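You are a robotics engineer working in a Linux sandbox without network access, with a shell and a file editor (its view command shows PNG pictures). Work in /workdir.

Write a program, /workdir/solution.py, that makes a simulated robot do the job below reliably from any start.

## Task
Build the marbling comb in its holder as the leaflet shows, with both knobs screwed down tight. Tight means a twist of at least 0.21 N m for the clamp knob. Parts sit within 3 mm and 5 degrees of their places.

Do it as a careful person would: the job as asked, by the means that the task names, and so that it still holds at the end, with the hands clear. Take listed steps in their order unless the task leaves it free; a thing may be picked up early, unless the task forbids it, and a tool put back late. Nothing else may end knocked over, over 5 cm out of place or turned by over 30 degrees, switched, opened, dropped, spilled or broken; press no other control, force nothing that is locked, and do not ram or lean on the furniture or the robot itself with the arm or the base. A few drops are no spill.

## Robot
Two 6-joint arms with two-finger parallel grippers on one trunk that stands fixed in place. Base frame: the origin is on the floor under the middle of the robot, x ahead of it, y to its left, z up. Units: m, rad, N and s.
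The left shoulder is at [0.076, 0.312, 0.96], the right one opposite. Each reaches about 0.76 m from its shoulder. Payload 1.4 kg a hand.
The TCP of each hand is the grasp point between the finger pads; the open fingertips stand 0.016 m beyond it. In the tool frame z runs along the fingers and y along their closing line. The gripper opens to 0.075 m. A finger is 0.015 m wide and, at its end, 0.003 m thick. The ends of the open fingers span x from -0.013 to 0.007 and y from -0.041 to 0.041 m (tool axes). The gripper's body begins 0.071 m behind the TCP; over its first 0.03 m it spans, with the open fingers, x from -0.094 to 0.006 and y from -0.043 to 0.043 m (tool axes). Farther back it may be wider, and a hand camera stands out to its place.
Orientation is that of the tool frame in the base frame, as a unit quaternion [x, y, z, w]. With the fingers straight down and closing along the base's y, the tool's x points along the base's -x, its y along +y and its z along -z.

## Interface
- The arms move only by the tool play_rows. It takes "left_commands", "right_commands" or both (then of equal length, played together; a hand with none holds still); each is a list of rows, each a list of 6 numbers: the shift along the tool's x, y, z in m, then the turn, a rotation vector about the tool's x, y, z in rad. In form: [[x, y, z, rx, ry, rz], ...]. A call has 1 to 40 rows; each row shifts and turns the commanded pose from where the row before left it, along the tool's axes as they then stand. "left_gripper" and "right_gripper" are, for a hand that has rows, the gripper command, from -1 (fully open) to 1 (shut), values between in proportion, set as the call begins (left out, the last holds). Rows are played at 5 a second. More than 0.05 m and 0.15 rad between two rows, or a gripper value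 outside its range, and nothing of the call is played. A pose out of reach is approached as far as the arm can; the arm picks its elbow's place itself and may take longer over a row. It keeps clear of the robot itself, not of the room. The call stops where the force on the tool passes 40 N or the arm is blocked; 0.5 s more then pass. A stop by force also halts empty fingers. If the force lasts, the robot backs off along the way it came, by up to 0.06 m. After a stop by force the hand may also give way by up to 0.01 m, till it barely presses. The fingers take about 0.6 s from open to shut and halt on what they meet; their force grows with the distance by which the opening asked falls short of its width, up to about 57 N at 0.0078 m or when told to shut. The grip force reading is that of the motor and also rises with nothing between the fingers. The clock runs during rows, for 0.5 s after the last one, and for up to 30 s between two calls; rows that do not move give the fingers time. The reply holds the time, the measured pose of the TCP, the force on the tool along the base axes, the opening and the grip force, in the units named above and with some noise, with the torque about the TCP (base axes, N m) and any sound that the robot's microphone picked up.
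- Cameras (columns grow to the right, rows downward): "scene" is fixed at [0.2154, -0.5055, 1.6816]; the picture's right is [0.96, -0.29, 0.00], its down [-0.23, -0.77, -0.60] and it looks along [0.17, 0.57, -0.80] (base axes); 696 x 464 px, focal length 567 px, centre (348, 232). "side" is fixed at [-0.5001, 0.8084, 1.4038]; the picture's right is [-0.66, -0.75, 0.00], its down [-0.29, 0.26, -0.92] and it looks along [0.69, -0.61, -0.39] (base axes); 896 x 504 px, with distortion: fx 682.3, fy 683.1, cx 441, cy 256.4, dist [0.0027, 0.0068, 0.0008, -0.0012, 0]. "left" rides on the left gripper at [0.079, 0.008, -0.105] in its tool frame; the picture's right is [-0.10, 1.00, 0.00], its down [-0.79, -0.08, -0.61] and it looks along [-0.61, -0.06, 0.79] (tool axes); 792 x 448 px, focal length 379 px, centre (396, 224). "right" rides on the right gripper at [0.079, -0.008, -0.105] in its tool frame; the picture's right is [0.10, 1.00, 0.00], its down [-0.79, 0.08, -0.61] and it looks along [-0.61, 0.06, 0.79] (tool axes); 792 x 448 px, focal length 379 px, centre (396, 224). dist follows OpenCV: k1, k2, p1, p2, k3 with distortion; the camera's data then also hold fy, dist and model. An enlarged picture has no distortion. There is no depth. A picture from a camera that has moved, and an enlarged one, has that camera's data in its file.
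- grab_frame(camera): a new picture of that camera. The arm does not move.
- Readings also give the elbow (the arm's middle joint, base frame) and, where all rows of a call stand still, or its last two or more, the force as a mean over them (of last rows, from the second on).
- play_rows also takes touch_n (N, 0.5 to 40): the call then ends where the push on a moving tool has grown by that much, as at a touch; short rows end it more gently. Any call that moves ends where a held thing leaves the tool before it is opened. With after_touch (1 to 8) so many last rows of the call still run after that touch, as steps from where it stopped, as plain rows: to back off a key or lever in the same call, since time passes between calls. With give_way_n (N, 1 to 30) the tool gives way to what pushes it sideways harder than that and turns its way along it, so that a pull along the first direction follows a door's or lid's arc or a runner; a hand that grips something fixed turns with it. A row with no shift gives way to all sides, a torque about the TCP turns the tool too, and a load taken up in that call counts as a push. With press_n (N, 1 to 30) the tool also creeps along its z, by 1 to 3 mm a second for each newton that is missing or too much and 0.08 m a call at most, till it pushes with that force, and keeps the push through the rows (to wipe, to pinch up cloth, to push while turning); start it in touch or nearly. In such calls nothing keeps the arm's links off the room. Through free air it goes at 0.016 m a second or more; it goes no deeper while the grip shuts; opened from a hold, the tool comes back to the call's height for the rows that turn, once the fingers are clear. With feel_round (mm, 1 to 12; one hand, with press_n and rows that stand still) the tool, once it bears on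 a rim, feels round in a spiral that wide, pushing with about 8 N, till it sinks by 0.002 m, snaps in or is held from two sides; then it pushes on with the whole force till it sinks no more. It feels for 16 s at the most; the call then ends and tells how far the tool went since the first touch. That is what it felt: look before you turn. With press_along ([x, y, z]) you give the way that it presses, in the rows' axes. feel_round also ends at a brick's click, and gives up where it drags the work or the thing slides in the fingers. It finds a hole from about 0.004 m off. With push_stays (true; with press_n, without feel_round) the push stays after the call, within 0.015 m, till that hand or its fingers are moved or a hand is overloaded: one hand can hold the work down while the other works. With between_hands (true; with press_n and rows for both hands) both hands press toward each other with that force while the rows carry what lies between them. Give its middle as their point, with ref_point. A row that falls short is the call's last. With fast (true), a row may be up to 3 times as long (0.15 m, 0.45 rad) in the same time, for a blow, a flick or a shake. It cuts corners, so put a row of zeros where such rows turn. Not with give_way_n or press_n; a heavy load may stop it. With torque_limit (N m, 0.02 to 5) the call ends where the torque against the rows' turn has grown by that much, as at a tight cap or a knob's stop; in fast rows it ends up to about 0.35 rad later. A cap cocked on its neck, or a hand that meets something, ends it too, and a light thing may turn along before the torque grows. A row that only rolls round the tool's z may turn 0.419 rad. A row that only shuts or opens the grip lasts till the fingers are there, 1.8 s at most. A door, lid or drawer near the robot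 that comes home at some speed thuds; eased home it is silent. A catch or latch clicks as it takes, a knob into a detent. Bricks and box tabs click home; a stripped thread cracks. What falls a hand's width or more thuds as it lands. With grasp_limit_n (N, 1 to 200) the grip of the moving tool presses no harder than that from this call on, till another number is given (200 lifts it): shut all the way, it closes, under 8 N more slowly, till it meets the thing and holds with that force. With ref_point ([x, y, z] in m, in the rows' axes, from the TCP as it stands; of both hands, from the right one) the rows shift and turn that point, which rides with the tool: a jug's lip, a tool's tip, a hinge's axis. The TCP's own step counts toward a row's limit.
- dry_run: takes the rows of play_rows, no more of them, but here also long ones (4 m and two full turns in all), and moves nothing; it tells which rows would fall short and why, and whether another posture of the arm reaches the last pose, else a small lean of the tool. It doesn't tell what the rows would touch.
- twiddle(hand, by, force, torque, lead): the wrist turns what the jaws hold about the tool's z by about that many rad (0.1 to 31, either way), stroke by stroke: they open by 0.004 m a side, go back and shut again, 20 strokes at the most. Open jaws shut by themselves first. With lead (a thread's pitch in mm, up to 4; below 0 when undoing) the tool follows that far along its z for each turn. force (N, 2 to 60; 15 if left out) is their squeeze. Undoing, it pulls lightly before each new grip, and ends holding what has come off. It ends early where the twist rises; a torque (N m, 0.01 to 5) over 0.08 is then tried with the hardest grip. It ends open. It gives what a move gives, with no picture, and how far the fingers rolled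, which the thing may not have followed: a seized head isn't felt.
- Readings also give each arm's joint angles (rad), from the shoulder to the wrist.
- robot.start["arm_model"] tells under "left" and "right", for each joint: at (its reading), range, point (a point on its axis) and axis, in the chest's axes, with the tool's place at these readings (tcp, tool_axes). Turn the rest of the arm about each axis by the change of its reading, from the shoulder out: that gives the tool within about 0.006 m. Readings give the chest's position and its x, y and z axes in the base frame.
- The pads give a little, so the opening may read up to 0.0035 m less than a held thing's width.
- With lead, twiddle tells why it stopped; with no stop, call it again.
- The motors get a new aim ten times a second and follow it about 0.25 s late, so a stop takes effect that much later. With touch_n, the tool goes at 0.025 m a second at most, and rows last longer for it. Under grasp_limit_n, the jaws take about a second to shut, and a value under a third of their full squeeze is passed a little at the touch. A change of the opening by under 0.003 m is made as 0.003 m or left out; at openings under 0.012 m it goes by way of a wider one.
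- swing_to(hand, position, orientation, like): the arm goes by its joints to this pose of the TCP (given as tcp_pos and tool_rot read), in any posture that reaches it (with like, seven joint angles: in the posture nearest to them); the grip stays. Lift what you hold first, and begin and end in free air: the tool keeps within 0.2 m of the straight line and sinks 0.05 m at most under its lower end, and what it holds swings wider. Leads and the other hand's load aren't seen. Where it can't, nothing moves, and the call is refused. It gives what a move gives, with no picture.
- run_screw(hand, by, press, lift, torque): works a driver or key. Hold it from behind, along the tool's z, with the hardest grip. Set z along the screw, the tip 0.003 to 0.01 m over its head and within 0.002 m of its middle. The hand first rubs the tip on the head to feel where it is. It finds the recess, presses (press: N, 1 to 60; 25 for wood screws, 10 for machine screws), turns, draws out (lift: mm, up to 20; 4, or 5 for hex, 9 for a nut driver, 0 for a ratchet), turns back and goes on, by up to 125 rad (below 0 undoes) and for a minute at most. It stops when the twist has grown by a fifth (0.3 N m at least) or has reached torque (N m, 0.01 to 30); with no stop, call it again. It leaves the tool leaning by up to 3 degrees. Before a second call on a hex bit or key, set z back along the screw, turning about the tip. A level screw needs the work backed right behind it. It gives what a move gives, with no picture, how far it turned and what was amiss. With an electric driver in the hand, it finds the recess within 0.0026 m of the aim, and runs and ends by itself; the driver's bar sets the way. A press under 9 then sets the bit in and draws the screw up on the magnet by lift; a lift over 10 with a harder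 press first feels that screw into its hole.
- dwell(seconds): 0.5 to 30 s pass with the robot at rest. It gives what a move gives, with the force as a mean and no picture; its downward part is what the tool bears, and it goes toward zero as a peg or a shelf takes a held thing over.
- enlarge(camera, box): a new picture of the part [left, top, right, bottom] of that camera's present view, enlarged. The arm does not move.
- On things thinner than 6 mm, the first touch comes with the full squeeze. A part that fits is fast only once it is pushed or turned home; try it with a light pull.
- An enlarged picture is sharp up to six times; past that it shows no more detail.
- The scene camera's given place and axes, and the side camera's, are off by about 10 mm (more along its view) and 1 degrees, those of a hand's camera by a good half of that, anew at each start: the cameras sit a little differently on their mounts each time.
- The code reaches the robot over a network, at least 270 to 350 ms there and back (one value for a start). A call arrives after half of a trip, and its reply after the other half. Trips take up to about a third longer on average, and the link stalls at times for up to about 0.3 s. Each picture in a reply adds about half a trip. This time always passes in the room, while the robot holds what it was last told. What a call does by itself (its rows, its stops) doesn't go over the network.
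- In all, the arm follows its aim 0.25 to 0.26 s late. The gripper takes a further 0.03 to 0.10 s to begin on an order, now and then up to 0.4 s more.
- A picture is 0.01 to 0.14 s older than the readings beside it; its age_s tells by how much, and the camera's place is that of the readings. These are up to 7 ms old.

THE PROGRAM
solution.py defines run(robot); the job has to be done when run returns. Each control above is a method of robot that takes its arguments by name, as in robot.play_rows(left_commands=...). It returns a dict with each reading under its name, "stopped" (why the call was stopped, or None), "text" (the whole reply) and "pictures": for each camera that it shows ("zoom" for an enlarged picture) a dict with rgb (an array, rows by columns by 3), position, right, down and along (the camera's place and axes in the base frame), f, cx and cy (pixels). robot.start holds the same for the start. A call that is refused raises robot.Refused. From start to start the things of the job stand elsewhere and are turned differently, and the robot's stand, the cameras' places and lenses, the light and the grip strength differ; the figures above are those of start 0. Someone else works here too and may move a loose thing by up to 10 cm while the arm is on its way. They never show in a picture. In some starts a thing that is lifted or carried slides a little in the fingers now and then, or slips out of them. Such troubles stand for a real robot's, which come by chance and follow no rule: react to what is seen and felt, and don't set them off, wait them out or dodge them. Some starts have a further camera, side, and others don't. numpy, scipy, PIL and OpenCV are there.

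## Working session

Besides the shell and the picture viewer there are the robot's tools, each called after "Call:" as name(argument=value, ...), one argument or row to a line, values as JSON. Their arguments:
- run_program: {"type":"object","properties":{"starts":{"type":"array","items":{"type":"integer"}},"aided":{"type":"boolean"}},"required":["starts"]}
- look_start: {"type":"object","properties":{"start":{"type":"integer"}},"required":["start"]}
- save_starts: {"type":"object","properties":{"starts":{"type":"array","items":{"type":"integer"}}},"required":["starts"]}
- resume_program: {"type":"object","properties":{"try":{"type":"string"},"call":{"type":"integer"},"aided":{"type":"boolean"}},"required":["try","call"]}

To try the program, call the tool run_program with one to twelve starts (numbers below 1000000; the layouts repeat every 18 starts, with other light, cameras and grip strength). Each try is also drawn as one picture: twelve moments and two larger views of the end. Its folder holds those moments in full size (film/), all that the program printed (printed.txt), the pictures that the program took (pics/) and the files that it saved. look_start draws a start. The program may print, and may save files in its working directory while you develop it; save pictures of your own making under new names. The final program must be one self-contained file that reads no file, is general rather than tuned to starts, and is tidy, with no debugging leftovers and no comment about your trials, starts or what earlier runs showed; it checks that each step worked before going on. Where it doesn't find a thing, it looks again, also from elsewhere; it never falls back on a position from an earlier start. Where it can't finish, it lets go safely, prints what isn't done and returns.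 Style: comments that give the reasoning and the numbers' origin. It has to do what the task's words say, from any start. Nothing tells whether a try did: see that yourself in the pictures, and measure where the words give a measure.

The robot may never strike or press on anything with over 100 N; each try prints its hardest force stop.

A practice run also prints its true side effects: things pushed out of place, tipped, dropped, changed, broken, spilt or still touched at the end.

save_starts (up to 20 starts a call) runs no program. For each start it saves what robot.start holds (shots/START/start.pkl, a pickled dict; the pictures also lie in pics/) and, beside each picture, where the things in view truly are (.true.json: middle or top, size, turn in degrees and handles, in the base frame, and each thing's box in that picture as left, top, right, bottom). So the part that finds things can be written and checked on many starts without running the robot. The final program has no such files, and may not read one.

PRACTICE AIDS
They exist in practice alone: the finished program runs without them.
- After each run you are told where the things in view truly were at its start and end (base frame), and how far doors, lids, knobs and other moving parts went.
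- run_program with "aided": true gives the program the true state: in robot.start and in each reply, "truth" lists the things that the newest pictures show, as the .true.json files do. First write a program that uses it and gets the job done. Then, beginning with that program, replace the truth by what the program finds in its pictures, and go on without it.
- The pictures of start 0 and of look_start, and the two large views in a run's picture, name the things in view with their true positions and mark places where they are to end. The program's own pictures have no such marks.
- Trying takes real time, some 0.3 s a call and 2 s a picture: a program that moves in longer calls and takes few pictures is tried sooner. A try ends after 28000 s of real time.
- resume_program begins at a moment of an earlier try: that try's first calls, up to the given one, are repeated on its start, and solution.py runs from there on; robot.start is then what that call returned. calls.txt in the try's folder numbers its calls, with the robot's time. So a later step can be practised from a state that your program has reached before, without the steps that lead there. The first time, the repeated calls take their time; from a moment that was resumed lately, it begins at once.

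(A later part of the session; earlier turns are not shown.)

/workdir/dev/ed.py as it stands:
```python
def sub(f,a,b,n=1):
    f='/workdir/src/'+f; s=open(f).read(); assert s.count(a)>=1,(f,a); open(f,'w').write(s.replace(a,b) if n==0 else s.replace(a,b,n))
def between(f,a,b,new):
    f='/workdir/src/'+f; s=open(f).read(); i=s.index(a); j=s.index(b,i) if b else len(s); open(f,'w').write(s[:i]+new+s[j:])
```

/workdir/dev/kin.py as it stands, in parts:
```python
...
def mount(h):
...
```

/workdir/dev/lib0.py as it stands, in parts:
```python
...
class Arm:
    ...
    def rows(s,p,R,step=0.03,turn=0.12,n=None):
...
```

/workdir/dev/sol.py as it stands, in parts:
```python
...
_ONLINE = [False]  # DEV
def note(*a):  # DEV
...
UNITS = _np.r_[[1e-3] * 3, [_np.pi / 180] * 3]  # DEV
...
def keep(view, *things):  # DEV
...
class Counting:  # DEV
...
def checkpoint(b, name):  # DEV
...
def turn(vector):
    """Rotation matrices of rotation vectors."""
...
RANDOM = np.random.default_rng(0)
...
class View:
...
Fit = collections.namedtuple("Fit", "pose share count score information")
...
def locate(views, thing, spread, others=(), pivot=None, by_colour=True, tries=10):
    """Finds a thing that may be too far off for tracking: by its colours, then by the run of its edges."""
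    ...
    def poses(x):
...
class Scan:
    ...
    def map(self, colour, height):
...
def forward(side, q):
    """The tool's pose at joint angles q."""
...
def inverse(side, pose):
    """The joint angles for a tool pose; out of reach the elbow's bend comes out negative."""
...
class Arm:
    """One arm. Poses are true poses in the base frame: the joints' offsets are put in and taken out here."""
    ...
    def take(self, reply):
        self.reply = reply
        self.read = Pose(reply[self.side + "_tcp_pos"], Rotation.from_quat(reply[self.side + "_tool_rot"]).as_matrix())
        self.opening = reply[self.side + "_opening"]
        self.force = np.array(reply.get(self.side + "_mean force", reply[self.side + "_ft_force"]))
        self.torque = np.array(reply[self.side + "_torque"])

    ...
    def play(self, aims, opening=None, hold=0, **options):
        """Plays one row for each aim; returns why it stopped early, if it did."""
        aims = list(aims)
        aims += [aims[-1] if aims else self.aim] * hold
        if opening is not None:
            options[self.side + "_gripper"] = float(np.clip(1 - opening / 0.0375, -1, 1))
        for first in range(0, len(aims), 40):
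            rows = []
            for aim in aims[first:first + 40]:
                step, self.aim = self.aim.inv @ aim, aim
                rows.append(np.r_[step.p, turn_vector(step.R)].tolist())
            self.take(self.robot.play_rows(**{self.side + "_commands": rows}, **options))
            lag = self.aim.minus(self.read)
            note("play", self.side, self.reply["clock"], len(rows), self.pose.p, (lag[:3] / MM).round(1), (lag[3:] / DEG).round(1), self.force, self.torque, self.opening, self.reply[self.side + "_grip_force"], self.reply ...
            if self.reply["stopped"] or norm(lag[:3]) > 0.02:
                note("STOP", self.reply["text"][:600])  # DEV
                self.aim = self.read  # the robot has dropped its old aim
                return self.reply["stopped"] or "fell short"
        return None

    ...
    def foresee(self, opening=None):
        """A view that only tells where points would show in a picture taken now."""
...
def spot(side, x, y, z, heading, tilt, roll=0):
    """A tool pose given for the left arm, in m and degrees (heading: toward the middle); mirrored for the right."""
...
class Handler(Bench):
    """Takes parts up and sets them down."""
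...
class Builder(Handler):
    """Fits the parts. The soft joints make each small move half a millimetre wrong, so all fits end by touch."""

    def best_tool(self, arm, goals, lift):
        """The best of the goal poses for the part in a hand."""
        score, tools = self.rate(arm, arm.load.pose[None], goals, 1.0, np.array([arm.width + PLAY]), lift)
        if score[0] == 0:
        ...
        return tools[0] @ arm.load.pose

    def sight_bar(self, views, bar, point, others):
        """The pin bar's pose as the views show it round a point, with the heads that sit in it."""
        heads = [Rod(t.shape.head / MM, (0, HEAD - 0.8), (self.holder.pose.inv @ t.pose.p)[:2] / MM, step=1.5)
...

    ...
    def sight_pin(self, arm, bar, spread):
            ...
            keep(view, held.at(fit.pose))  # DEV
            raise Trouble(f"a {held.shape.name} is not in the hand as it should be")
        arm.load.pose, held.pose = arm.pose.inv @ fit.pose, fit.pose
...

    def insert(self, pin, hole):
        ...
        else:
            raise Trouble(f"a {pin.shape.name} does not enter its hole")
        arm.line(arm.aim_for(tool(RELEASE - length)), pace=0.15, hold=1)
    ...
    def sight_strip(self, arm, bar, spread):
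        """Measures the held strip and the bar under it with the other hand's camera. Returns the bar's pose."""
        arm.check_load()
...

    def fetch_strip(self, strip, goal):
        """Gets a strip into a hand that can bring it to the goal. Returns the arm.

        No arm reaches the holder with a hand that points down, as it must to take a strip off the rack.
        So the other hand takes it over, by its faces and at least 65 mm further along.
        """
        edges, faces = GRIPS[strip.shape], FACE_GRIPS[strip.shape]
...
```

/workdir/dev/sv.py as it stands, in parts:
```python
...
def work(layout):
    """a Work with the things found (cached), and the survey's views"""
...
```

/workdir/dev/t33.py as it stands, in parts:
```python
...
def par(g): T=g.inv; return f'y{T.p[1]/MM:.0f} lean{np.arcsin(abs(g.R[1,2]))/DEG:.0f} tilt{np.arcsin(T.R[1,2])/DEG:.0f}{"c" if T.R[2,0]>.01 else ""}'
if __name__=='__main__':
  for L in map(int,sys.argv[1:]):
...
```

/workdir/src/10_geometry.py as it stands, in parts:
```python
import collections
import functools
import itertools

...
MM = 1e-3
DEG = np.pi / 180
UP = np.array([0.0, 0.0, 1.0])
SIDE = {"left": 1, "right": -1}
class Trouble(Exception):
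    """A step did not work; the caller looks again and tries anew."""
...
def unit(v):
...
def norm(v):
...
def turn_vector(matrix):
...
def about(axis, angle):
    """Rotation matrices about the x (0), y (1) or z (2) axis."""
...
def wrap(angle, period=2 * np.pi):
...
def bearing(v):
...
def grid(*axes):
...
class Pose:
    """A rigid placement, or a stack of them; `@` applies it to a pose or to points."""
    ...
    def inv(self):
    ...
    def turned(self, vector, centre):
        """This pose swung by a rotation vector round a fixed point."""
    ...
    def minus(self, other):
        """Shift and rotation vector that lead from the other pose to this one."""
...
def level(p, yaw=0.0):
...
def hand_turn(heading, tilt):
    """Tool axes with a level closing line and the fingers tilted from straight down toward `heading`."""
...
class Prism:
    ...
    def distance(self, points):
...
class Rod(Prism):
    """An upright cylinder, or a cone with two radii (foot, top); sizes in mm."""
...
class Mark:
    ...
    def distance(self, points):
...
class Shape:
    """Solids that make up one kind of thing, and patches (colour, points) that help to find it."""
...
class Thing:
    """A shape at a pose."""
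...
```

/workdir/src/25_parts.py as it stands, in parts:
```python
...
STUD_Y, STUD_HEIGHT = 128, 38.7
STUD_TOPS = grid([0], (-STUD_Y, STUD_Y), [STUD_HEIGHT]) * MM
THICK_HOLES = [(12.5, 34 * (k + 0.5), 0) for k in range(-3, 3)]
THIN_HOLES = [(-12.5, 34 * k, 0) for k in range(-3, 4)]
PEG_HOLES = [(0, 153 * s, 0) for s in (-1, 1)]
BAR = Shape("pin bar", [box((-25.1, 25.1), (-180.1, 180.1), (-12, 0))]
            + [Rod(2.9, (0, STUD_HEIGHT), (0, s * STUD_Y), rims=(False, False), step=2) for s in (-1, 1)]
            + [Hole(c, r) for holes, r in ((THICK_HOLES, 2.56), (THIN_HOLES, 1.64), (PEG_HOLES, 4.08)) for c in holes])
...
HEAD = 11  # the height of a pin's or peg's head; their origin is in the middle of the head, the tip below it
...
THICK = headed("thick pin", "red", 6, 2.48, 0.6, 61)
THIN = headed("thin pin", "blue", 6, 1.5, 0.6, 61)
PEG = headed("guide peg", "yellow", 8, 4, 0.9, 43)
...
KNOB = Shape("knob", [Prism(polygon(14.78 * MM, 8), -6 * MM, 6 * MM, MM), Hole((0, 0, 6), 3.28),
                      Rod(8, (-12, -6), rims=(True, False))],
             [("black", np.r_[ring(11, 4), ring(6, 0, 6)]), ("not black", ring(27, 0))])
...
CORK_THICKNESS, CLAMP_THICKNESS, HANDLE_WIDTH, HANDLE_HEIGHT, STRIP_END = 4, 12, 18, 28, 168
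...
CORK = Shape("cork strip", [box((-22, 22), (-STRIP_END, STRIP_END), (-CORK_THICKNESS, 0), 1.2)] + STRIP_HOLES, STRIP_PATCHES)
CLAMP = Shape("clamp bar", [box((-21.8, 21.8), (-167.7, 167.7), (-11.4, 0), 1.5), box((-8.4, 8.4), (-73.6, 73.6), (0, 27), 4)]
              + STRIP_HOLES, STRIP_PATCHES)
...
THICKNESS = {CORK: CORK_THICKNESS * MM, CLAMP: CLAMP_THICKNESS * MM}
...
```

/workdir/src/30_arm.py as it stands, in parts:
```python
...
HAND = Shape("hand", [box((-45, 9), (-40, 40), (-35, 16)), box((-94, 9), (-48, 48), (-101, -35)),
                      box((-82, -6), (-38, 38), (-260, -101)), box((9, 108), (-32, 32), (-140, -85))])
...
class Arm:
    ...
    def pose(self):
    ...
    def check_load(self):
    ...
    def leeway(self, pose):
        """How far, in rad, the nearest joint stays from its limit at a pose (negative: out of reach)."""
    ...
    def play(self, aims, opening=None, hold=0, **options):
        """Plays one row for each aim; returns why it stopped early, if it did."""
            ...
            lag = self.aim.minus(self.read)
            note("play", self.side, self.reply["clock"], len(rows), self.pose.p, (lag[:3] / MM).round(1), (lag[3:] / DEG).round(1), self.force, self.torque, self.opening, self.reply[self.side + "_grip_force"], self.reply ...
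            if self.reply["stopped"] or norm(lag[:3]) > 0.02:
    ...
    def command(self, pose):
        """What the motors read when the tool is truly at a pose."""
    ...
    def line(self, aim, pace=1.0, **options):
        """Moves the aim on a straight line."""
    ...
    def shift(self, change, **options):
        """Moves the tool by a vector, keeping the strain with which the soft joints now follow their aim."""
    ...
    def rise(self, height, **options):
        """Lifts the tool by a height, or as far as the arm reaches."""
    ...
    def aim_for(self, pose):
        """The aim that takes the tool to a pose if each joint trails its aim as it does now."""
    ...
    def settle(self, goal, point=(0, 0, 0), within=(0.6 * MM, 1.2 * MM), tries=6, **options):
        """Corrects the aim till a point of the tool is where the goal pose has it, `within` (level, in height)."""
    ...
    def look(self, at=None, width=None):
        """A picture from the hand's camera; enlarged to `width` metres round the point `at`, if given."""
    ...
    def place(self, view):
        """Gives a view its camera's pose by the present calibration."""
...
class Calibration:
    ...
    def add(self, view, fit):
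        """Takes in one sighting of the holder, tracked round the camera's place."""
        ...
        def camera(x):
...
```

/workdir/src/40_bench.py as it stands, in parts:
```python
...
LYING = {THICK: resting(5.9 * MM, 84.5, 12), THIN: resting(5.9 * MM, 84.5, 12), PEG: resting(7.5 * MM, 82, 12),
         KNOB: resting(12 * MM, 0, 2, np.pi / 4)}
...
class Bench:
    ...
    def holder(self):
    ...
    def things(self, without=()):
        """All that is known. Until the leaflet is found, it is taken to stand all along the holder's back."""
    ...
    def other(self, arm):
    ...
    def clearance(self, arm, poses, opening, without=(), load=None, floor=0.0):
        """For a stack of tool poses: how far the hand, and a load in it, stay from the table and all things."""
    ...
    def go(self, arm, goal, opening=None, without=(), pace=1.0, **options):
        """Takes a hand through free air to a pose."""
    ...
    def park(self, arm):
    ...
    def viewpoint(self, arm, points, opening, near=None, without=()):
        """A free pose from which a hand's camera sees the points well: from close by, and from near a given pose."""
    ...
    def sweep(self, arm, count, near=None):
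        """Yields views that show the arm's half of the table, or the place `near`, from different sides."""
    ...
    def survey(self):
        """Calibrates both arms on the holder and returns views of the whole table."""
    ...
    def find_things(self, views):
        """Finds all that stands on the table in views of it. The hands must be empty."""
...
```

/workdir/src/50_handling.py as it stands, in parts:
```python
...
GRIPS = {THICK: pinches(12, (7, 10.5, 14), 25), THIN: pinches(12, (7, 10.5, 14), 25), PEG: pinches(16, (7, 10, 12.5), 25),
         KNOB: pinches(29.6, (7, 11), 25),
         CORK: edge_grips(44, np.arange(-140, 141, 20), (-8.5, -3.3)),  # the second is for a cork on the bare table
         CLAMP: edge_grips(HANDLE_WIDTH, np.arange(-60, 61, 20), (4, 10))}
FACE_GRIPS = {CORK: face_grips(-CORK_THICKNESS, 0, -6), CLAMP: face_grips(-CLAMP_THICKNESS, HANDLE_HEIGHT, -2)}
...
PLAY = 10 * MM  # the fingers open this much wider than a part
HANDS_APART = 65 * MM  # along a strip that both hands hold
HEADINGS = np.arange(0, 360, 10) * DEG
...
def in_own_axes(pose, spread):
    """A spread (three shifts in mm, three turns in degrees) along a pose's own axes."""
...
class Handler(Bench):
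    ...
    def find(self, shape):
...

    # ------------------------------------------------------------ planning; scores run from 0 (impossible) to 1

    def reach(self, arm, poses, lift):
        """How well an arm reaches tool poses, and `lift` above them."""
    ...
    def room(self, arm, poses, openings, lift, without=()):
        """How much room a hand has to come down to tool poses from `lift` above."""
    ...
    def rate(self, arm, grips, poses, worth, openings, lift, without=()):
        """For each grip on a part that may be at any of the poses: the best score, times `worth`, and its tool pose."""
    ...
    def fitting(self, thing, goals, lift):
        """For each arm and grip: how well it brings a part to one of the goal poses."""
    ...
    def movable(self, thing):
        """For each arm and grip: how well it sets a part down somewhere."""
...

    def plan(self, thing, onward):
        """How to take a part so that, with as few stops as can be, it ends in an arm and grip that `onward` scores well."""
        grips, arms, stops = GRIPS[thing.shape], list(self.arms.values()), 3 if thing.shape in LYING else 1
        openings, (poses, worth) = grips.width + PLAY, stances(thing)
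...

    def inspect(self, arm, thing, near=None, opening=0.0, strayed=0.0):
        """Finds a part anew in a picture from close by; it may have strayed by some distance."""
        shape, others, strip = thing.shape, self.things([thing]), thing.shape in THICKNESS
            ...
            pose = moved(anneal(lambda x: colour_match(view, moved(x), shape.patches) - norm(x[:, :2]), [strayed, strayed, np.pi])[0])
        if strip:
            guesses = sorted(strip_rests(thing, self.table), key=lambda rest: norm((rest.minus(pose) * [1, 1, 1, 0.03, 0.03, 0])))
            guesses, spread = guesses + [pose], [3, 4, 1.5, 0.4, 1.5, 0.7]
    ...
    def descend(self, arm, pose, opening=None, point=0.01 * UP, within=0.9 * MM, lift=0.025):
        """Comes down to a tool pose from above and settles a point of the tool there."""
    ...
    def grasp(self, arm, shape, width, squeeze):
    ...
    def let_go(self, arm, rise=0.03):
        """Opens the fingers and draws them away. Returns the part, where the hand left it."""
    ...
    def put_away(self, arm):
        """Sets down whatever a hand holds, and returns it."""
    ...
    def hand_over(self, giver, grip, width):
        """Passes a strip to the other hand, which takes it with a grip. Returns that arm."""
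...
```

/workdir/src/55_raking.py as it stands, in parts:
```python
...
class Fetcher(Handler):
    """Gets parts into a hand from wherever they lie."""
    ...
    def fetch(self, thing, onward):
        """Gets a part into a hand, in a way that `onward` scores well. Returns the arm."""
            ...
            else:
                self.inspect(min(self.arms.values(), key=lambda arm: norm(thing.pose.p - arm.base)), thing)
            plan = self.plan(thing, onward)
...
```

```bash
cd /workdir && cat > src/60_building.py <<'E'


# ---------------------------------------------------------------- fitting the parts

RELEASE = 11 * MM  # a pin or peg is let go this far above its seat, where the fingers are well clear of the bar
CORK_TOP = HEAD + CORK_THICKNESS
CLAMP_TOP = CORK_TOP + CLAMP_THICKNESS
# Each part's place in the pin bar's frame, in the leaflet's order, each row from right to left.
PLACES = ([(shape, (x, y, HEAD / 2)) for shape, holes in ((THICK, THICK_HOLES), (THIN, THIN_HOLES), (PEG, PEG_HOLES)) for x, y, _ in holes]
          + [(CORK, (0, 0, CORK_TOP)), (CLAMP, (0, 0, CLAMP_TOP))] + [(KNOB, (0, s * STUD_Y, CLAMP_TOP + 12)) for s in (-1, 1)])
FLAT = np.pi / 4  # from one flat of a knob to the next
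TIGHT = 0.45  # N m
LIGHT_GRIP, FIRM_GRIP = 10, 35  # N


class Builder(Fetcher):
    """Fits the parts. The soft joints make each small move half a millimetre wrong, so all fits end by touch.

    A place is a thing at the pose where it belongs; it is in `fitted` once the part is there.
    """

    def fetch_for(self, place, goals, lift):
        """Gets the small part that is due, from the right, into a hand. Returns the arm and the best of the goal poses."""
        parts = sorted((thing for thing in self.loose if thing.shape is place.shape), key=lambda thing: thing.pose.p[1])
        onward = self.fitting(self.find(place.shape), goals, lift)
        parts = [part for part in parts if part.pose.p[1] < parts[0].pose.p[1] + 0.15]
        arm = self.fetch(max(parts, key=lambda part: (self.plan(part, onward, 0) or [0])[0]), onward)
        score, tools = self.rate(arm, arm.load.pose[None], goals, 1.0, np.array([arm.width + PLAY - 2 * MM]), lift)
        if score[0] == 0:
            raise Trouble(f"a {place.shape.name} sits badly in the fingers")
        return arm, tools[0] @ arm.load.pose

    def sight_bar(self, views, bar, point, others):
        """The pin bar's pose as the views show it round a point, with the heads that sit in it."""
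        heads = [Rod(t.shape.head / MM, (0, HEAD - 0.8), (self.holder.pose.inv @ t.pose.p)[:2] / MM, step=1.5)
                 for t in self.fitted if t.shape in (THICK, THIN, PEG)]
        strips = [t.at(bar @ self.holder.pose.inv @ t.pose) for t in self.fitted if t.shape in THICKNESS]
        comb = Thing(Shape("comb", BAR.solids + heads), bar)
        fit = locate(views, comb, [1.2 * MM] * 3 + [0.2 * DEG] * 3, others + strips, point, tries=5)
        note("bar", round(fit.share, 2), fit.count, ((fit.pose @ (bar.inv @ point) - point) / MM).round(1), (fit.pose.minus(bar)[3:] / DEG).round(1))  # DEV
        for view in views:  # DEV
            keep(view, *others, Thing(BAR, fit.pose))  # DEV
        return fit.pose if fit.share > 0.65 and fit.count >= 20 else bar

    def sight_part(self, arm, bar, spread):
        """Measures the held pin, peg or knob and the bar under it in one picture. Returns the bar's pose."""
        arm.check_load()
        tip = arm.load.shape.tip
        view = arm.look(arm.held().pose @ (0.6 * tip), 0.15)
        held = arm.held()
        for doubt in (spread, 2.5, 5):  # it may have slid in the fingers
            fit = locate([view], held, doubt * in_own_axes(held.pose, [1.3, 0.8, 1.3, 0.8, 2.5, 0]), [Thing(BAR, bar + -2.5 * MM * UP)], by_colour=False)
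            note("in hand", round(fit.share, 2), fit.count, (turn_vector((held.pose.inv @ fit.pose).R) / DEG).round(1), "tip", ((held.pose.inv @ fit.pose @ tip - tip) / MM).round(1))  # DEV
            if fit.share > 0.76:
                arm.load.pose, held.pose = arm.pose.inv @ fit.pose, fit.pose
                return self.sight_bar([view], bar, held.pose @ tip, [held])
        keep(view, held.at(fit.pose))  # DEV
        raise Trouble(f"a {held.shape.name} is not in the hand as it should be")

    def sight_strip(self, arm, bar, spread):
        """Measures the held strip and the bar under it with the other hand's camera. Returns the bar's pose."""
        arm.check_load()
        views = self.stud_views(self.other(arm))
        held, hand = arm.held(), Thing(HAND, arm.pose)
        for doubt in (spread, 3, 5):
            fit = locate(views, held, doubt * in_own_axes(held.pose, [1.5, 1.5, 0.7, 0.4, 0.7, 0.7]), [hand], by_colour=False, tries=6)
            note("in hand", round(fit.share, 2), fit.count, ((held.pose.inv @ fit.pose).minus(Pose()) / UNITS).round(1))  # DEV
            if fit.share > 0.72:
                arm.load.pose, held.pose = arm.pose.inv @ fit.pose, fit.pose
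                break
        return self.sight_bar(views, bar, bar.p, [held, hand])

    def stud_views(self, arm):
        return [arm.look(stud - 0.012 * UP, 0.17) for stud in self.holder.pose @ STUD_TOPS]

    def confirm(self, place, views):
        """Checks that a part which has been let go has dropped into its place."""
        fit = locate(views, place, [MM, MM, 3 * MM, 0.5 * DEG, DEG, 0.2 * DEG], self.things(), by_colour=place.shape not in THICKNESS, tries=3)
        note("seated", place.shape.name, round(fit.share, 2), fit.count, (fit.pose.minus(place.pose) / UNITS).round(1))  # DEV
        for view in views:  # DEV
            keep(view, place.at(fit.pose))  # DEV
        if fit.share < 0.7 or norm(fit.pose.p - place.pose.p) > 2.5 * MM:
            raise Trouble(f"a {place.shape.name} does not seem to sit in its place")
        self.fitted.append(place)

    # ------------------------------------------------------------ pins and pegs

    def insert(self, place):
        """Sets a pin or peg into its hole in the bar."""
        if place in self.fitted:
            return
        bar, length = self.holder.pose, norm(place.shape.tip) - HEAD / 2 * MM
        hole = bar.inv @ place.pose.p * [1, 1, 0]
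        arm, goal = self.fetch_for(place, level(place.pose.p + RELEASE * UP, HEADINGS), length - 5 * MM)
        pin = arm.load

        def tool(height):  # with the tip that far over the hole
            return bar @ level(hole + height * UP - pin.shape.tip, goal.yaw - bar.yaw) @ pin.pose.inv

        def tip():
            return bar.inv @ arm.held().pose @ pin.shape.tip - hole

        self.go(arm, tool(8 * MM), hold=2)
        for _ in range(5):
            bar = self.sight_part(arm, bar, 1)
            for _ in range(3):
                arm.settle(tool(2.5 * MM), pin.pose @ pin.shape.tip, (0.5 * MM, 1.5 * MM), 5)
                bar = self.sight_part(arm, bar, 0.7)
                note("off", (tip() / MM).round(1))  # DEV
                if norm(tip()[:2]) < 0.7 * MM:
                    break
            arm.line(arm.aim_for(tool(-8 * MM)), pace=0.07, hold=1)
            note("in", (tip() / MM).round(1))  # DEV
            if -4.5 * MM < tip()[2] < -2.5 * MM:  # the point rubs on the rim
                arm.line(arm.aim + -4 * MM * UP, pace=0.07, hold=1)
            for _ in range(3):
                if tip()[2] < -4.5 * MM:
                    break
                # The tip stands on the bar, which tells its range from the camera. Draw it across the hole.
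                bar = self.sight_part(arm, bar, 1)
                sight = bar.inv @ (arm.pose @ arm.mount.p) - hole - tip()
                miss = tip() - sight * np.clip(tip()[2] / sight[2], -0.02, 0.02)
                arm.line(arm.aim + bar.R @ (-(miss + 1.5 * MM * unit(miss)) * [1, 1, 0]), pace=0.02, hold=2)
                note("drawn", (miss / MM).round(1), (tip() / MM).round(1))  # DEV
            if tip()[2] < -4.5 * MM:
                bar = self.sight_part(arm, bar, 1)  # the pin may as well have tipped in the fingers
                note("seen", (tip() / MM).round(1))  # DEV
                if tip()[2] < -3 * MM and norm(tip()[:2]) < 3 * MM:
                    break
            arm.line(arm.command(tool(7 * MM)), pace=0.2, hold=2)
        else:
            raise Trouble(f"a {pin.shape.name} does not enter its hole")
        arm.line(arm.aim_for(tool(RELEASE - length)), pace=0.15, hold=1, touch_n=15)
        note("down", (tip() / MM).round(1))  # DEV
        self.let_go(arm, 0.025)
        self.confirm(place, [arm.look(place.pose.p, 0.1)])

    # ------------------------------------------------------------ strips

    def lower_over(self, arm, studs, over, depth, sight):
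        """Lowers the held part over studs till they are `depth` deep in it.

        `over` is its pose in the bar's frame with the underside level with their tops; `sight` measures it and the bar.
        """
        part, bar, holes = arm.load, self.holder.pose, over.inv @ studs
        turns = np.arange(1, 40) * np.pi / 4
        spiral = 3.3 * MM * np.sin(turns / 10)[:, None] * about(2, turns)[..., 0]  # out and back in, five times round

        def tool(height):
            return bar @ (over + height * UP) @ part.pose.inv

        def offsets():
            return bar.inv @ arm.held().pose @ holes - studs

        for _ in range(5):
            bar = sight(arm, bar, 1.5)
            for _ in range(3):
                arm.settle(tool(3 * MM), part.pose @ holes.mean(0), (0.5 * MM, 1.5 * MM), 4)
                bar = sight(arm, bar, 0.7)
                note("off", (offsets() / MM).round(1).tolist())  # DEV
                if norm(offsets()[:, :2]).max() < 0.8 * MM:
                    break
            arm.line(arm.aim_for(tool(-9 * MM)), pace=0.07, hold=1)
            for rub in range(3):
                if rub:
                    arm.play(arm.aim + spiral, hold=1)
                bar = sight(arm, bar, 1)
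                note("on", rub, (offsets() / MM).round(1).tolist(), arm.force)  # DEV
                if offsets()[:, 2].max() < -depth and norm(offsets()[:, :2]).max() < 3 * MM:
                    return
            arm.line(arm.command(tool(8 * MM)), pace=0.2, hold=2)
        raise Trouble(f"a {part.shape.name} does not go over its stud")

    def fetch_strip(self, strip, goal):
        """Gets a strip into a hand that can bring it to the goal. Returns the arm.

        No arm reaches the holder with a hand that points down, as it must to take a strip off the rack.
        So the other hand takes it over, by its faces.
        """
        edges, faces = GRIPS[strip.shape], FACE_GRIPS[strip.shape]
        scores = {arm: self.rate(self.other(arm), faces.poses, goal[None], faces.fit[:, None], faces.width + PLAY, 0.015, [strip])[0]
                  for arm in self.arms.values()}

        def pairs(giver, holds):
            return scores[giver] * (SIDE[giver.side] * (holds.inv.p[..., 1, None] - faces.poses.inv.p[:, 1]) > HANDS_APART)

        onward = np.array([pairs(arm, edges.poses).max(1) * edges.firm for arm in scores])
        if strip.shape is CORK and (self.plan(strip, onward, 0) or [0])[0] < 0.15:  # the clamp bar lies too close to it
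            self.put_away(self.fetch(self.find(CLAMP), self.movable(self.find(CLAMP))))
        giver = self.fetch(strip, onward)
        best = pairs(giver, giver.load.pose).argmax()
        note("face", faces.poses.inv.p[best] / MM, round(bearing(faces.poses.inv.R[best][:, 2]) / DEG), faces.poses.inv.R[best][2, 1].round(), scores[giver][best].round(2))  # DEV
        return self.hand_over(giver, faces.poses[best], faces.width[best])

    def lay(self, place):
        """Lays a strip over the studs, while the other hand's camera watches."""
        if place in self.fitted:
            return
        bar, over = self.holder.pose, Pose((STUD_HEIGHT * MM + THICKNESS[place.shape]) * UP)
        arm = self.fetch_strip(self.find(place.shape), bar @ over + -7 * MM * UP)
        helper = self.other(arm)
        self.go(arm, bar @ over @ arm.load.pose.inv + 10 * MM * UP, pace=0.6, hold=2)
        self.at_work.add(helper)
        points = bar @ (STUD_TOPS[:, None] + np.array([(-4, 0, -15), (0, 0, 23), (-22, 40, 23), (22, -40, 23)]) * MM).reshape(-1, 3)
        self.go(helper, self.viewpoint(helper, points, 0.0), 0.0, hold=2)
        self.lower_over(arm, STUD_TOPS, over, 3 * MM, self.sight_strip)
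        # The strip rides down on the lower finger, and the arm springs up by some 4 mm when rid of the clamp bar.
        arm.play([], arm.width + (24 if place.shape is CLAMP else 16) * MM, hold=4)
        arm.load = None
        arm.line(arm.aim @ Pose(-0.055 * UP), pace=0.3, hold=1)
        self.confirm(place, self.stud_views(helper))
        self.park(helper)

    # ------------------------------------------------------------ knobs

    def bring_knobs_near(self):
        """Sets far knobs down within easy reach, while the clamp bar is still there to rake them."""
        for knob in [thing for thing in self.loose if thing.shape is KNOB]:
            onward = self.movable(knob)
            if norm((knob.pose.p - self.nearest(knob).base)[:2]) > 0.56 or (self.plan(knob, onward, 0) or [0])[0] < 0.5:
                self.put_away(self.fetch(knob, onward))

    def screw_on(self, place):
        """Sets a knob on its stud, over which it drops by 6 mm before its thread bites, and screws it down."""
        stud = STUD_TOPS[norm(self.holder.pose @ STUD_TOPS - place.pose.p).argmin()]
        if place not in self.fitted:
            arm, goal = self.fetch_for(place, level(self.holder.pose @ (stud - KNOB.tip - 5 * MM * UP), HEADINGS), 0.015)
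            self.go(arm, (goal + 13 * MM * UP) @ arm.load.pose.inv, hold=2)
            self.lower_over(arm, stud[None], self.holder.pose.inv @ goal + 5 * MM * UP, 4 * MM, self.sight_part)
            place.pose = level(np.r_[place.pose.p[:2], arm.held().pose.p[2]], arm.held().pose.yaw)
            self.let_go(arm)
            self.fitted.append(place)
            checkpoint(self, f"on{int(stud[1] > 0)}")  # DEV
        self.tighten(place)

    def turning_room(self, knob):
        """The arm and grip with which a hand swings farthest round a knob on its stud, and its least and greatest heading."""
        options = []
        for arm, tilt in itertools.product(self.arms.values(), np.arange(35, 81, 5) * DEG):
            grip = Pose(7 * MM * UP, hand_turn(0, tilt).T) @ Pose(-3 * MM * UP)  # a little high, for the fingers to clear the clamp bar
            headings = bearing(knob.pose.p - arm.base) + np.arange(-100, 101, 5) * DEG
            tools = level(knob.pose.p, headings) @ grip.inv
            free = np.minimum(arm.leeway(tools + -7 * MM * UP), arm.leeway(tools + 12 * MM * UP)) > 0.07
            if free.any():
                low = tools[free] + (self.holder.pose.p[2] + (CLAMP_TOP + 12) * MM - knob.pose.p[2]) * UP
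                free[free] = self.clearance(arm, low, 0.042, [knob]) > 2 * MM
            for run in np.split(np.arange(len(free)), np.flatnonzero(np.diff(free)) + 1):
                first, last = headings[run[[0, -1]]]
                if free[run[0]] and last - first > FLAT:
                    flats = int((last - first - 0.01) / FLAT)
                    spare = (last - first - flats * FLAT) / 2
                    worth = flats + min(spare, 0.1) - 0.3 * abs(tilt - 45 * DEG)
                    options.append((worth, arm, grip, first + 0.7 * spare, last - 0.7 * spare))
        if not options:
            raise Trouble("no hand can turn a knob")
        return max(options, key=lambda option: option[0])[1:]

    def sight_knob(self, arm, knob):
        """Measures how high a knob stands on its stud and how it is turned."""
        view, others = arm.look(knob.pose.p, 0.15), self.things([knob])
        fits = [locate([view], knob.at(knob.pose @ level((0, 0, 0), yaw)), [MM, MM, 2 * MM, DEG, DEG, 6 * DEG], others, by_colour=False, tries=4)
                for yaw in (0, FLAT / 2)]
        fit = max(fits, key=lambda fit: fit.score)
        note("knob", round(fit.share, 2), fit.count, (self.holder.pose.inv @ fit.pose.p / MM).round(1), round(wrap(fit.pose.yaw - knob.pose.yaw, FLAT) / DEG, 1))  # DEV
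        keep(view, knob.at(fit.pose))  # DEV
        if fit.share < 0.7:
            raise Trouble("a knob is not seen on its stud")
        knob.pose = level(np.r_[knob.pose.p[:2], fit.pose.p[2]], fit.pose.yaw)

    def tighten(self, knob):
        """Screws a knob down. The hand is tilted, so it can't roll: it swings round the stud, stroke by stroke."""
        arm, grip, least, most = self.turning_room(knob)
        note("ROOM", arm.side, round(np.arccos(-grip.R[2, 2]) / DEG), round(least / DEG), round(most / DEG))  # DEV

        def tool(heading):
            return level(knob.pose.p, heading) @ grip.inv

        def arc(first, last, drop=0.0):
            return [arm.command(tool(heading) + -drop * UP) for heading in np.linspace(first, last, int(abs(last - first) / 0.13) + 2)]

        def heading():
            return (arm.pose @ grip).yaw

        self.go(arm, tool((least + most) / 2) + 12 * MM * UP, 0.042, hold=2)
        self.sight_knob(arm, knob)
        for stroke in range(60):
            first = most - (most - knob.pose.yaw) % FLAT
            arm.play([arm.aim] * 3 + arc(heading(), first), 0.042, hold=2)
            if stroke % 6 == 5:
                self.sight_knob(arm, knob)
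            arm.settle(tool(first), grip.p, (1.5 * MM, 2 * MM), 2)
            self.grasp(arm, KNOB, 0.031, LIGHT_GRIP)
            stopped = arm.play(arc(first, least, 1.5 * MM), hold=2, torque_limit=0.12)
            note("stroke", stroke, round((first - heading()) / DEG, 1), round((heading() - least) / DEG, 1), round(arm.opening / MM, 1), arm.force, arm.torque, stopped)  # DEV
            if stopped or arm.torque[2] > 0.15 or heading() - least > 4 * DEG:
                checkpoint(self, f"snug{int(knob.pose.p[1] > self.holder.pose.p[1])}")  # DEV
                arm.play([], 0.0, hold=3, grasp_limit_n=FIRM_GRIP)
                aim = heading()
                while aim > least and arm.torque[2] < TIGHT:
                    aim -= 1.5 * DEG
                    arm.play([arm.command(tool(aim))], hold=3)
                    note("twist", round((first - heading()) / DEG, 1), round((heading() - aim) / DEG, 1), round(arm.opening / MM, 1), arm.force, arm.torque)  # DEV
                if arm.torque[2] >= TIGHT:
                    break
            knob.pose = level(knob.pose.p, heading())
        else:
            raise Trouble("a knob does not come tight")
        knob.pose = level(knob.pose.p, heading())
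        arm.play([arm.command(tool(heading()))], hold=2)
        arm.play([], 0.042, hold=3)
        arm.rise(0.012, hold=1)
        self.sight_knob(arm, knob)
        arm.rise(0.02)
        if (self.holder.pose.inv @ knob.pose.p)[2] > (CLAMP_TOP + 12 + 3) * MM:
            raise Trouble("a knob has jammed above the clamp bar")

    # ------------------------------------------------------------ when a step has not worked

    def press(self, point, depth):
        """Presses a point down with the tips of the closed fingers."""
        arm = min(self.arms.values(), key=lambda arm: norm(point - arm.base))
        heading, tilt = grid(np.arange(-40, 41, 20), np.arange(20, 71, 10)).T * DEG
        tools = Pose(point + 4 * MM * UP, hand_turn(bearing(point - arm.base) + heading, tilt)) @ Pose(np.array([-6, 0, -15]) * MM)
        score = self.reach(arm, tools, 0.03) * self.room(arm, tools, np.zeros(len(tilt)), 0.03) * (1 - 0.2 * tilt)
        self.descend(arm, tools[score.argmax()], 0.0)
        arm.shift(-(depth + 0.012) * UP, pace=0.2, hold=1, touch_n=8)
        arm.line(arm.command(tools[score.argmax()] + 0.02 * UP), pace=0.4)

    def review(self, place):
        """Looks whether a part has got to its place after all, and presses it home if it stands high."""
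        self.fitted = [thing for thing in self.fitted if thing is not place]
        tops = grid([0], (-110, 110), [0]) * MM if place.shape in THICKNESS else HEAD / 2 * MM * UP[None]
        for _ in range(3):
            seen = place.at(place.pose)
            try:
                self.inspect(self.nearest(place), seen, high=True)
            except Trouble:
                return
            errors = seen.pose @ tops - place.pose @ tops
            if norm(errors[:, :2]).max() > 4 * MM or errors[:, 2].min() < -7 * MM:
                return
            if place.shape is KNOB:
                place.pose = level(np.r_[place.pose.p[:2], seen.pose.p[2]], seen.pose.yaw)
            if place.shape is KNOB or errors[:, 2].max() < 2.5 * MM:
                self.fitted.append(place)
                return
            self.press((seen.pose @ tops)[errors[:, 2].argmax()], errors[:, 2].max())
        raise Trouble(f"a {place.shape.name} does not go home")

    def empty_hands(self):
        """Draws the hands up from where they are and sets down what they hold."""
        for arm in sorted(self.at_work, key=lambda arm: arm.load is not None):
            with contextlib.suppress(Trouble):
                arm.check_load()
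            if not arm.load and arm.reply[arm.side + "_grip_force"] > 3:
                arm.play([], arm.opening + PLAY, hold=3)
            arm.rise(0.055, pace=0.3, hold=1)
            if arm.load:
                self.put_away(arm)
            elif len(self.at_work) > 1:
                self.park(arm)

    def recover(self, place=None):
        """Empties the hands and finds anew where everything is."""
        spots = [(arm, arm.pose.p * [1, 1, 0] + self.table * UP) for arm in self.at_work]
        self.empty_hands()
        if place:
            self.review(place)
        if place not in self.fitted:
            views = [view for arm, spot_ in spots for view in self.sweep(arm, 2, spot_)]
            for arm in sorted(self.arms.values(), key=lambda arm: arm not in self.at_work):
                views += self.sweep(arm, 4)
            self.find_things(views)

    def persist(self, step, *place):
        """Does a step, and after a trouble looks round and does it again."""
        for attempt in range(6):
            try:
                if attempt:
                    self.recover(*place)
                return step(*place)
            except Trouble as trouble:
                note("TROUBLE", trouble)  # DEV
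                print(f"Trouble: {trouble}.")
        raise Trouble("it has failed six times")

    # ------------------------------------------------------------ the job

    def build(self):
        """Builds the comb. Returns the names of the parts that are not fitted."""
        self.find_things(self.survey())
        checkpoint(self, "survey")  # DEV
        for done, (shape, at) in enumerate(PLACES):
            step = self.screw_on if shape is KNOB else self.lay if shape in THICKNESS else self.insert
            note("STEP", done, shape.name, self.arms["left"].reply["clock"], self.arms["right"].reply["clock"])  # DEV
            try:
                if shape is CORK:
                    self.persist(self.bring_knobs_near)
                    checkpoint(self, "near")  # DEV
                self.persist(step, Thing(shape, self.holder.pose @ Pose(np.array(at) * MM)))
                checkpoint(self, f"done{done}")  # DEV
            except Trouble:
                return [shape.name for shape, _ in PLACES[done:]]
        return []
E
cat > src/90_run.py <<'E'


def run(robot):
    _ONLINE[0], robot = True, Counting(robot)  # DEV
    builder = Builder(robot)
    left = builder.build()
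    builder.empty_hands()
    for arm in list(builder.at_work):
        builder.park(arm)
    print("Not fitted: " + ", ".join(left) if left else "The comb is built and both knobs are tight.")
E
cd dev && cat > x.py <<'E'
from ed import *
f='50_handling.py'
sub('10_geometry.py','import collections\n','import collections\nimport contextlib\n')
sub(f,'''    def plan(self, thing, onward):
''','''    def plan(self, thing, onward, stops=3):
''')
sub(f,'''grips, arms, stops = GRIPS[thing.shape], list(self.arms.values()), 3 if thing.shape in LYING else 1''','''grips, arms = GRIPS[thing.shape], list(self.arms.values())''')
sub(f,'''    # ------------------------------------------------------------ planning;''','''    def nearest(self, thing):
        return min(self.arms.values(), key=lambda arm: norm(thing.pose.p - arm.base))

    # ------------------------------------------------------------ planning;''')
sub('55_raking.py','self.inspect(min(self.arms.values(), key=lambda arm: norm(thing.pose.p - arm.base)), thing)','self.inspect(self.nearest(thing), thing)')
sub(f,'''opening=0.0, strayed=0.0):
        """Finds a part anew in a picture from close by; it may have strayed by some distance."""''','''opening=0.0, strayed=0.0, high=False):
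        """Finds a part anew in a picture from close by. It may have `strayed` by some distance, or stand `high` over its pose."""''')
sub(f,'''        if strip:
            guesses = sorted(strip_rests''','''        if high:
            guesses, spread = [pose + z * MM * UP for z in (0, 5, 10, 15)], [1, 1, 2, 1.5, 1, 12 * (shape is KNOB)]
        elif strip:
            guesses = sorted(strip_rests''')
E
python x.py; cd ..; python build.py lib; python -c "import sys; sys.path.insert(0,'dev'); import sol"
```

```text
(no output)
```

```bash
cd /workdir/dev && cat > dry.py <<'E'
"""whole job on a kinematic stand-in, with beliefs taken as true"""
from sv import *
import sol,traceback
def dry(L,first=0,last=99,verbose=False,hook=None):
    b,V=work(L); out=[]; st=dict(clock=0,calls=0,strokes=0,worst=(1,''),lee=(1,''),ctx='',looks=0)
    class Rob:
        def play_rows(s,**k):
            h=[h for h in SIDE if h+'_commands' in k][0]; a=b.arms[h]; rows=np.array(k[h+'_commands']); r=dict(a.reply)
            assert len(rows)<=40 and norm(rows[:,:3]).max()<=.05 and norm(rows[:,3:]).max()<=.15,rows
            T=a.read; P=[]
            for row in rows: T=T@Pose(row[:3],turn(row[3:])); P.append(T)
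            P=Pose([p.p for p in P],[p.R for p in P]); q=inverse(h,P); true=forward(h,q+a.offsets)
            if h+'_gripper' in k: r[h+'_opening']=(1-k[h+'_gripper'])*.0375
            who=[f.name for f in traceback.extract_stack() if f.name not in('play','line','swing','shift','play_rows')][-2:]
            lee=a.leeway(true).min(); st['lee']=min(st['lee'],(round(float(lee),2),who,st['ctx']))
            if 'grasp' not in who:
                gap=b.clearance(a,true,max(r[h+'_opening'],a.width if a.load else 0)).min(); st['worst']=min(st['worst'],(round(float(gap),4),who,st['ctx']))
                if gap<0.001 and verbose: print('GAP',round(gap/MM,1),who,st['ctx'])
            r[h+'_tcp_pos']=T.p; r[h+'_tool_rot']=Rotation.from_matrix(T.R.copy()).as_quat(); r['stopped']=None; r['text']=''
            st['clock']+=.2*len(rows)+.9; st['calls']+=1; r['clock']=st['clock']
            if 'torque_limit' in k:
                st['strokes']+=1
                if st['strokes']%3==0: r['stopped']='torque'
            r[h+'_torque']=[0,0,1.0 if 'tighten' in who and st['strokes'] and st['strokes']%3==0 and len(rows)==4 else 0]
            return r
    for a in b.arms.values():
        a.robot=Rob(); a.read=a.aim=a.command(spot(a.side,0.28,0.43,0.98,10,12)); a.opening=0.0
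        a.reply=dict(a.reply,**{a.side+'_opening':0.0})
    def look(a,at=None,width=None): st['clock']+=.6; st['looks']+=1; v=a.foresee(); v.number=0; return v
    def grasp(s,arm,shape,width,squeeze): arm.play([],width-.5*MM,hold=3); arm.width=arm.opening
    def inspect(s,arm,thing,near=None,opening=0.0,strayed=0.0,high=False):
        if strayed:
            thing.pose=Pose(st['end'],about(2,RANDOM.uniform(-1,1))@thing.pose.R)
        real(s,arm,thing,near,opening,strayed,high)
    def stroke(s,*a,**k):
        r=realstroke(s,*a,**k)
        if r: st['end']=r.end
        return r
    def note(*a):
        if a[0]=='STEP': st['ctx']=f'{a[1]}'
        if verbose and a[0] in('PLAN','STROKE','ROOM','STEP','TROUBLE','face','meeting'): print(*a)
        if a[0]=='PLAN' and (a[3]<.5 or a[-1] is not None): out.append(f'{st["ctx"]}:{a[1][:5]}{a[2][0]}{a[3]}'+('>' if a[-1] is not None else ''))
        if a[0]=='STROKE': out.append(f'~{a[1][0]}{a[2]}')
        if a[0]=='ROOM': out.append(f'T{a[2]}:{a[4]-a[3]}')
        if a[0]=='TROUBLE': out.append(f'!!{st["ctx"]} {a[1]}')
    real,realstroke=Handler.inspect,Fetcher.stroke
    sol.note=note; sol.keep=lambda *a:0; sol.checkpoint=lambda *a:0; Arm.look=look; Builder.grasp=grasp; Builder.inspect=inspect; Builder.stroke=stroke
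    sol.locate=lambda views,thing,*a,**k:Fit(thing.pose,1.,100,1.,None); sol.colour_match=lambda v,p,*a,**k:np.ones(p.p.shape[:-1]); sol.anneal=lambda f,s,*a,**k:(np.zeros(len(s)),0)
    b.survey=lambda:0; b.find_things=lambda v:0
    places=list(PLACES0)
    for shape,at in places[:first]:
        b.loose.remove(b.find(shape)); b.fitted.append(Thing(shape,b.holder.pose@Pose(np.array(at)*MM)))
    sol.PLACES=places[first:last]; t0=time.time()
    if hook: hook(b,st)
    try: left=b.build()
    except Exception: left=traceback.format_exc()[-700:]
    print(L,left or 'ok',f'{st["clock"]:.0f}s {st["calls"]}c {st["looks"]}v cpu{time.time()-t0:.0f}',' '.join(out),'GAP',st['worst'],'LEE',st['lee'],flush=True)
    return b
PLACES0=list(PLACES)
if __name__=='__main__':
    import os
    sol.print=lambda *a:0
    for L in map(int,sys.argv[1:]): dry(L,int(os.environ.get('F',0)),int(os.environ.get('T',99)),bool(os.environ.get('VV')))
E
(F=13 VV=1 OMP_NUM_THREADS=1 timeout 550 python dry.py 16 > o1.txt 2>&1 & F=13 VV=1 OMP_NUM_THREADS=1 timeout 550 python dry.py 0 > o2.txt 2>&1; wait); cut -c1-250 o1.txt o2.txt
```

```text
STEP 0 guide peg 0.0 0.0
16 , line 1786, in fetch
    self.inspect(plan.arm, thing, plan.tool, plan.width + PLAY)
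    ~~~~~~~~~~~~^^^^^^^^^^^^^^^^^^^^^^^^^^^^^^^^^^^^^^^^^^^^^^^
  File "/workdir/dev/dry.py", line 34, in inspect
    real(s,arm,thing,near,opening,strayed,high)
    ~~~~^^^^^^^^^^^^^^^^^^^^^^^^^^^^^^^^^^^^^^^
  File "/workdir/dev/sol.py", line 1565, in inspect
    note("inspect", shape.name, round(best.share, 2), best.count, round(colour, 2), (best.pose.minus(thing.pose) / UNITS).round(1), "at", (self.holder.pose.inv @ best.pose.p / MM + 71 * UP).round(1))  # DEV
                                                                  ~~~~~^^^^^^^^^^^
TypeError: type numpy.ndarray doesn't define __round__ method
 4s 1c 1v cpu2  GAP (0.0154, ['inspect', 'go'], '0') LEE (0.45, ['inspect', 'go'], '0')
STEP 0 guide peg 0.0 0.0
0 , line 1786, in fetch
    self.inspect(plan.arm, thing, plan.tool, plan.width + PLAY)
    ~~~~~~~~~~~~^^^^^^^^^^^^^^^^^^^^^^^^^^^^^^^^^^^^^^^^^^^^^^^
  File "/workdir/dev/dry.py", line 34, in inspect
    real(s,arm,thing,near,opening,strayed,high)
    ~~~~^^^^^^^^^^^^^^^^^^^^^^^^^^^^^^^^^^^^^^^
  File "/workdir/dev/sol.py", line 1565, in inspect
    note("inspect", shape.name, round(best.share, 2), best.count, round(colour, 2), (best.pose.minus(thing.pose) / UNITS).round(1), "at", (self.holder.pose.inv @ best.pose.p / MM + 71 * UP).round(1))  # DEV
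                                                                  ~~~~~^^^^^^^^^^^
TypeError: type numpy.ndarray doesn't define __round__ method
 5s 1c 1v cpu1  GAP (0.04, ['inspect', 'go'], '0') LEE (0.28, ['inspect', 'go'], '0')
```

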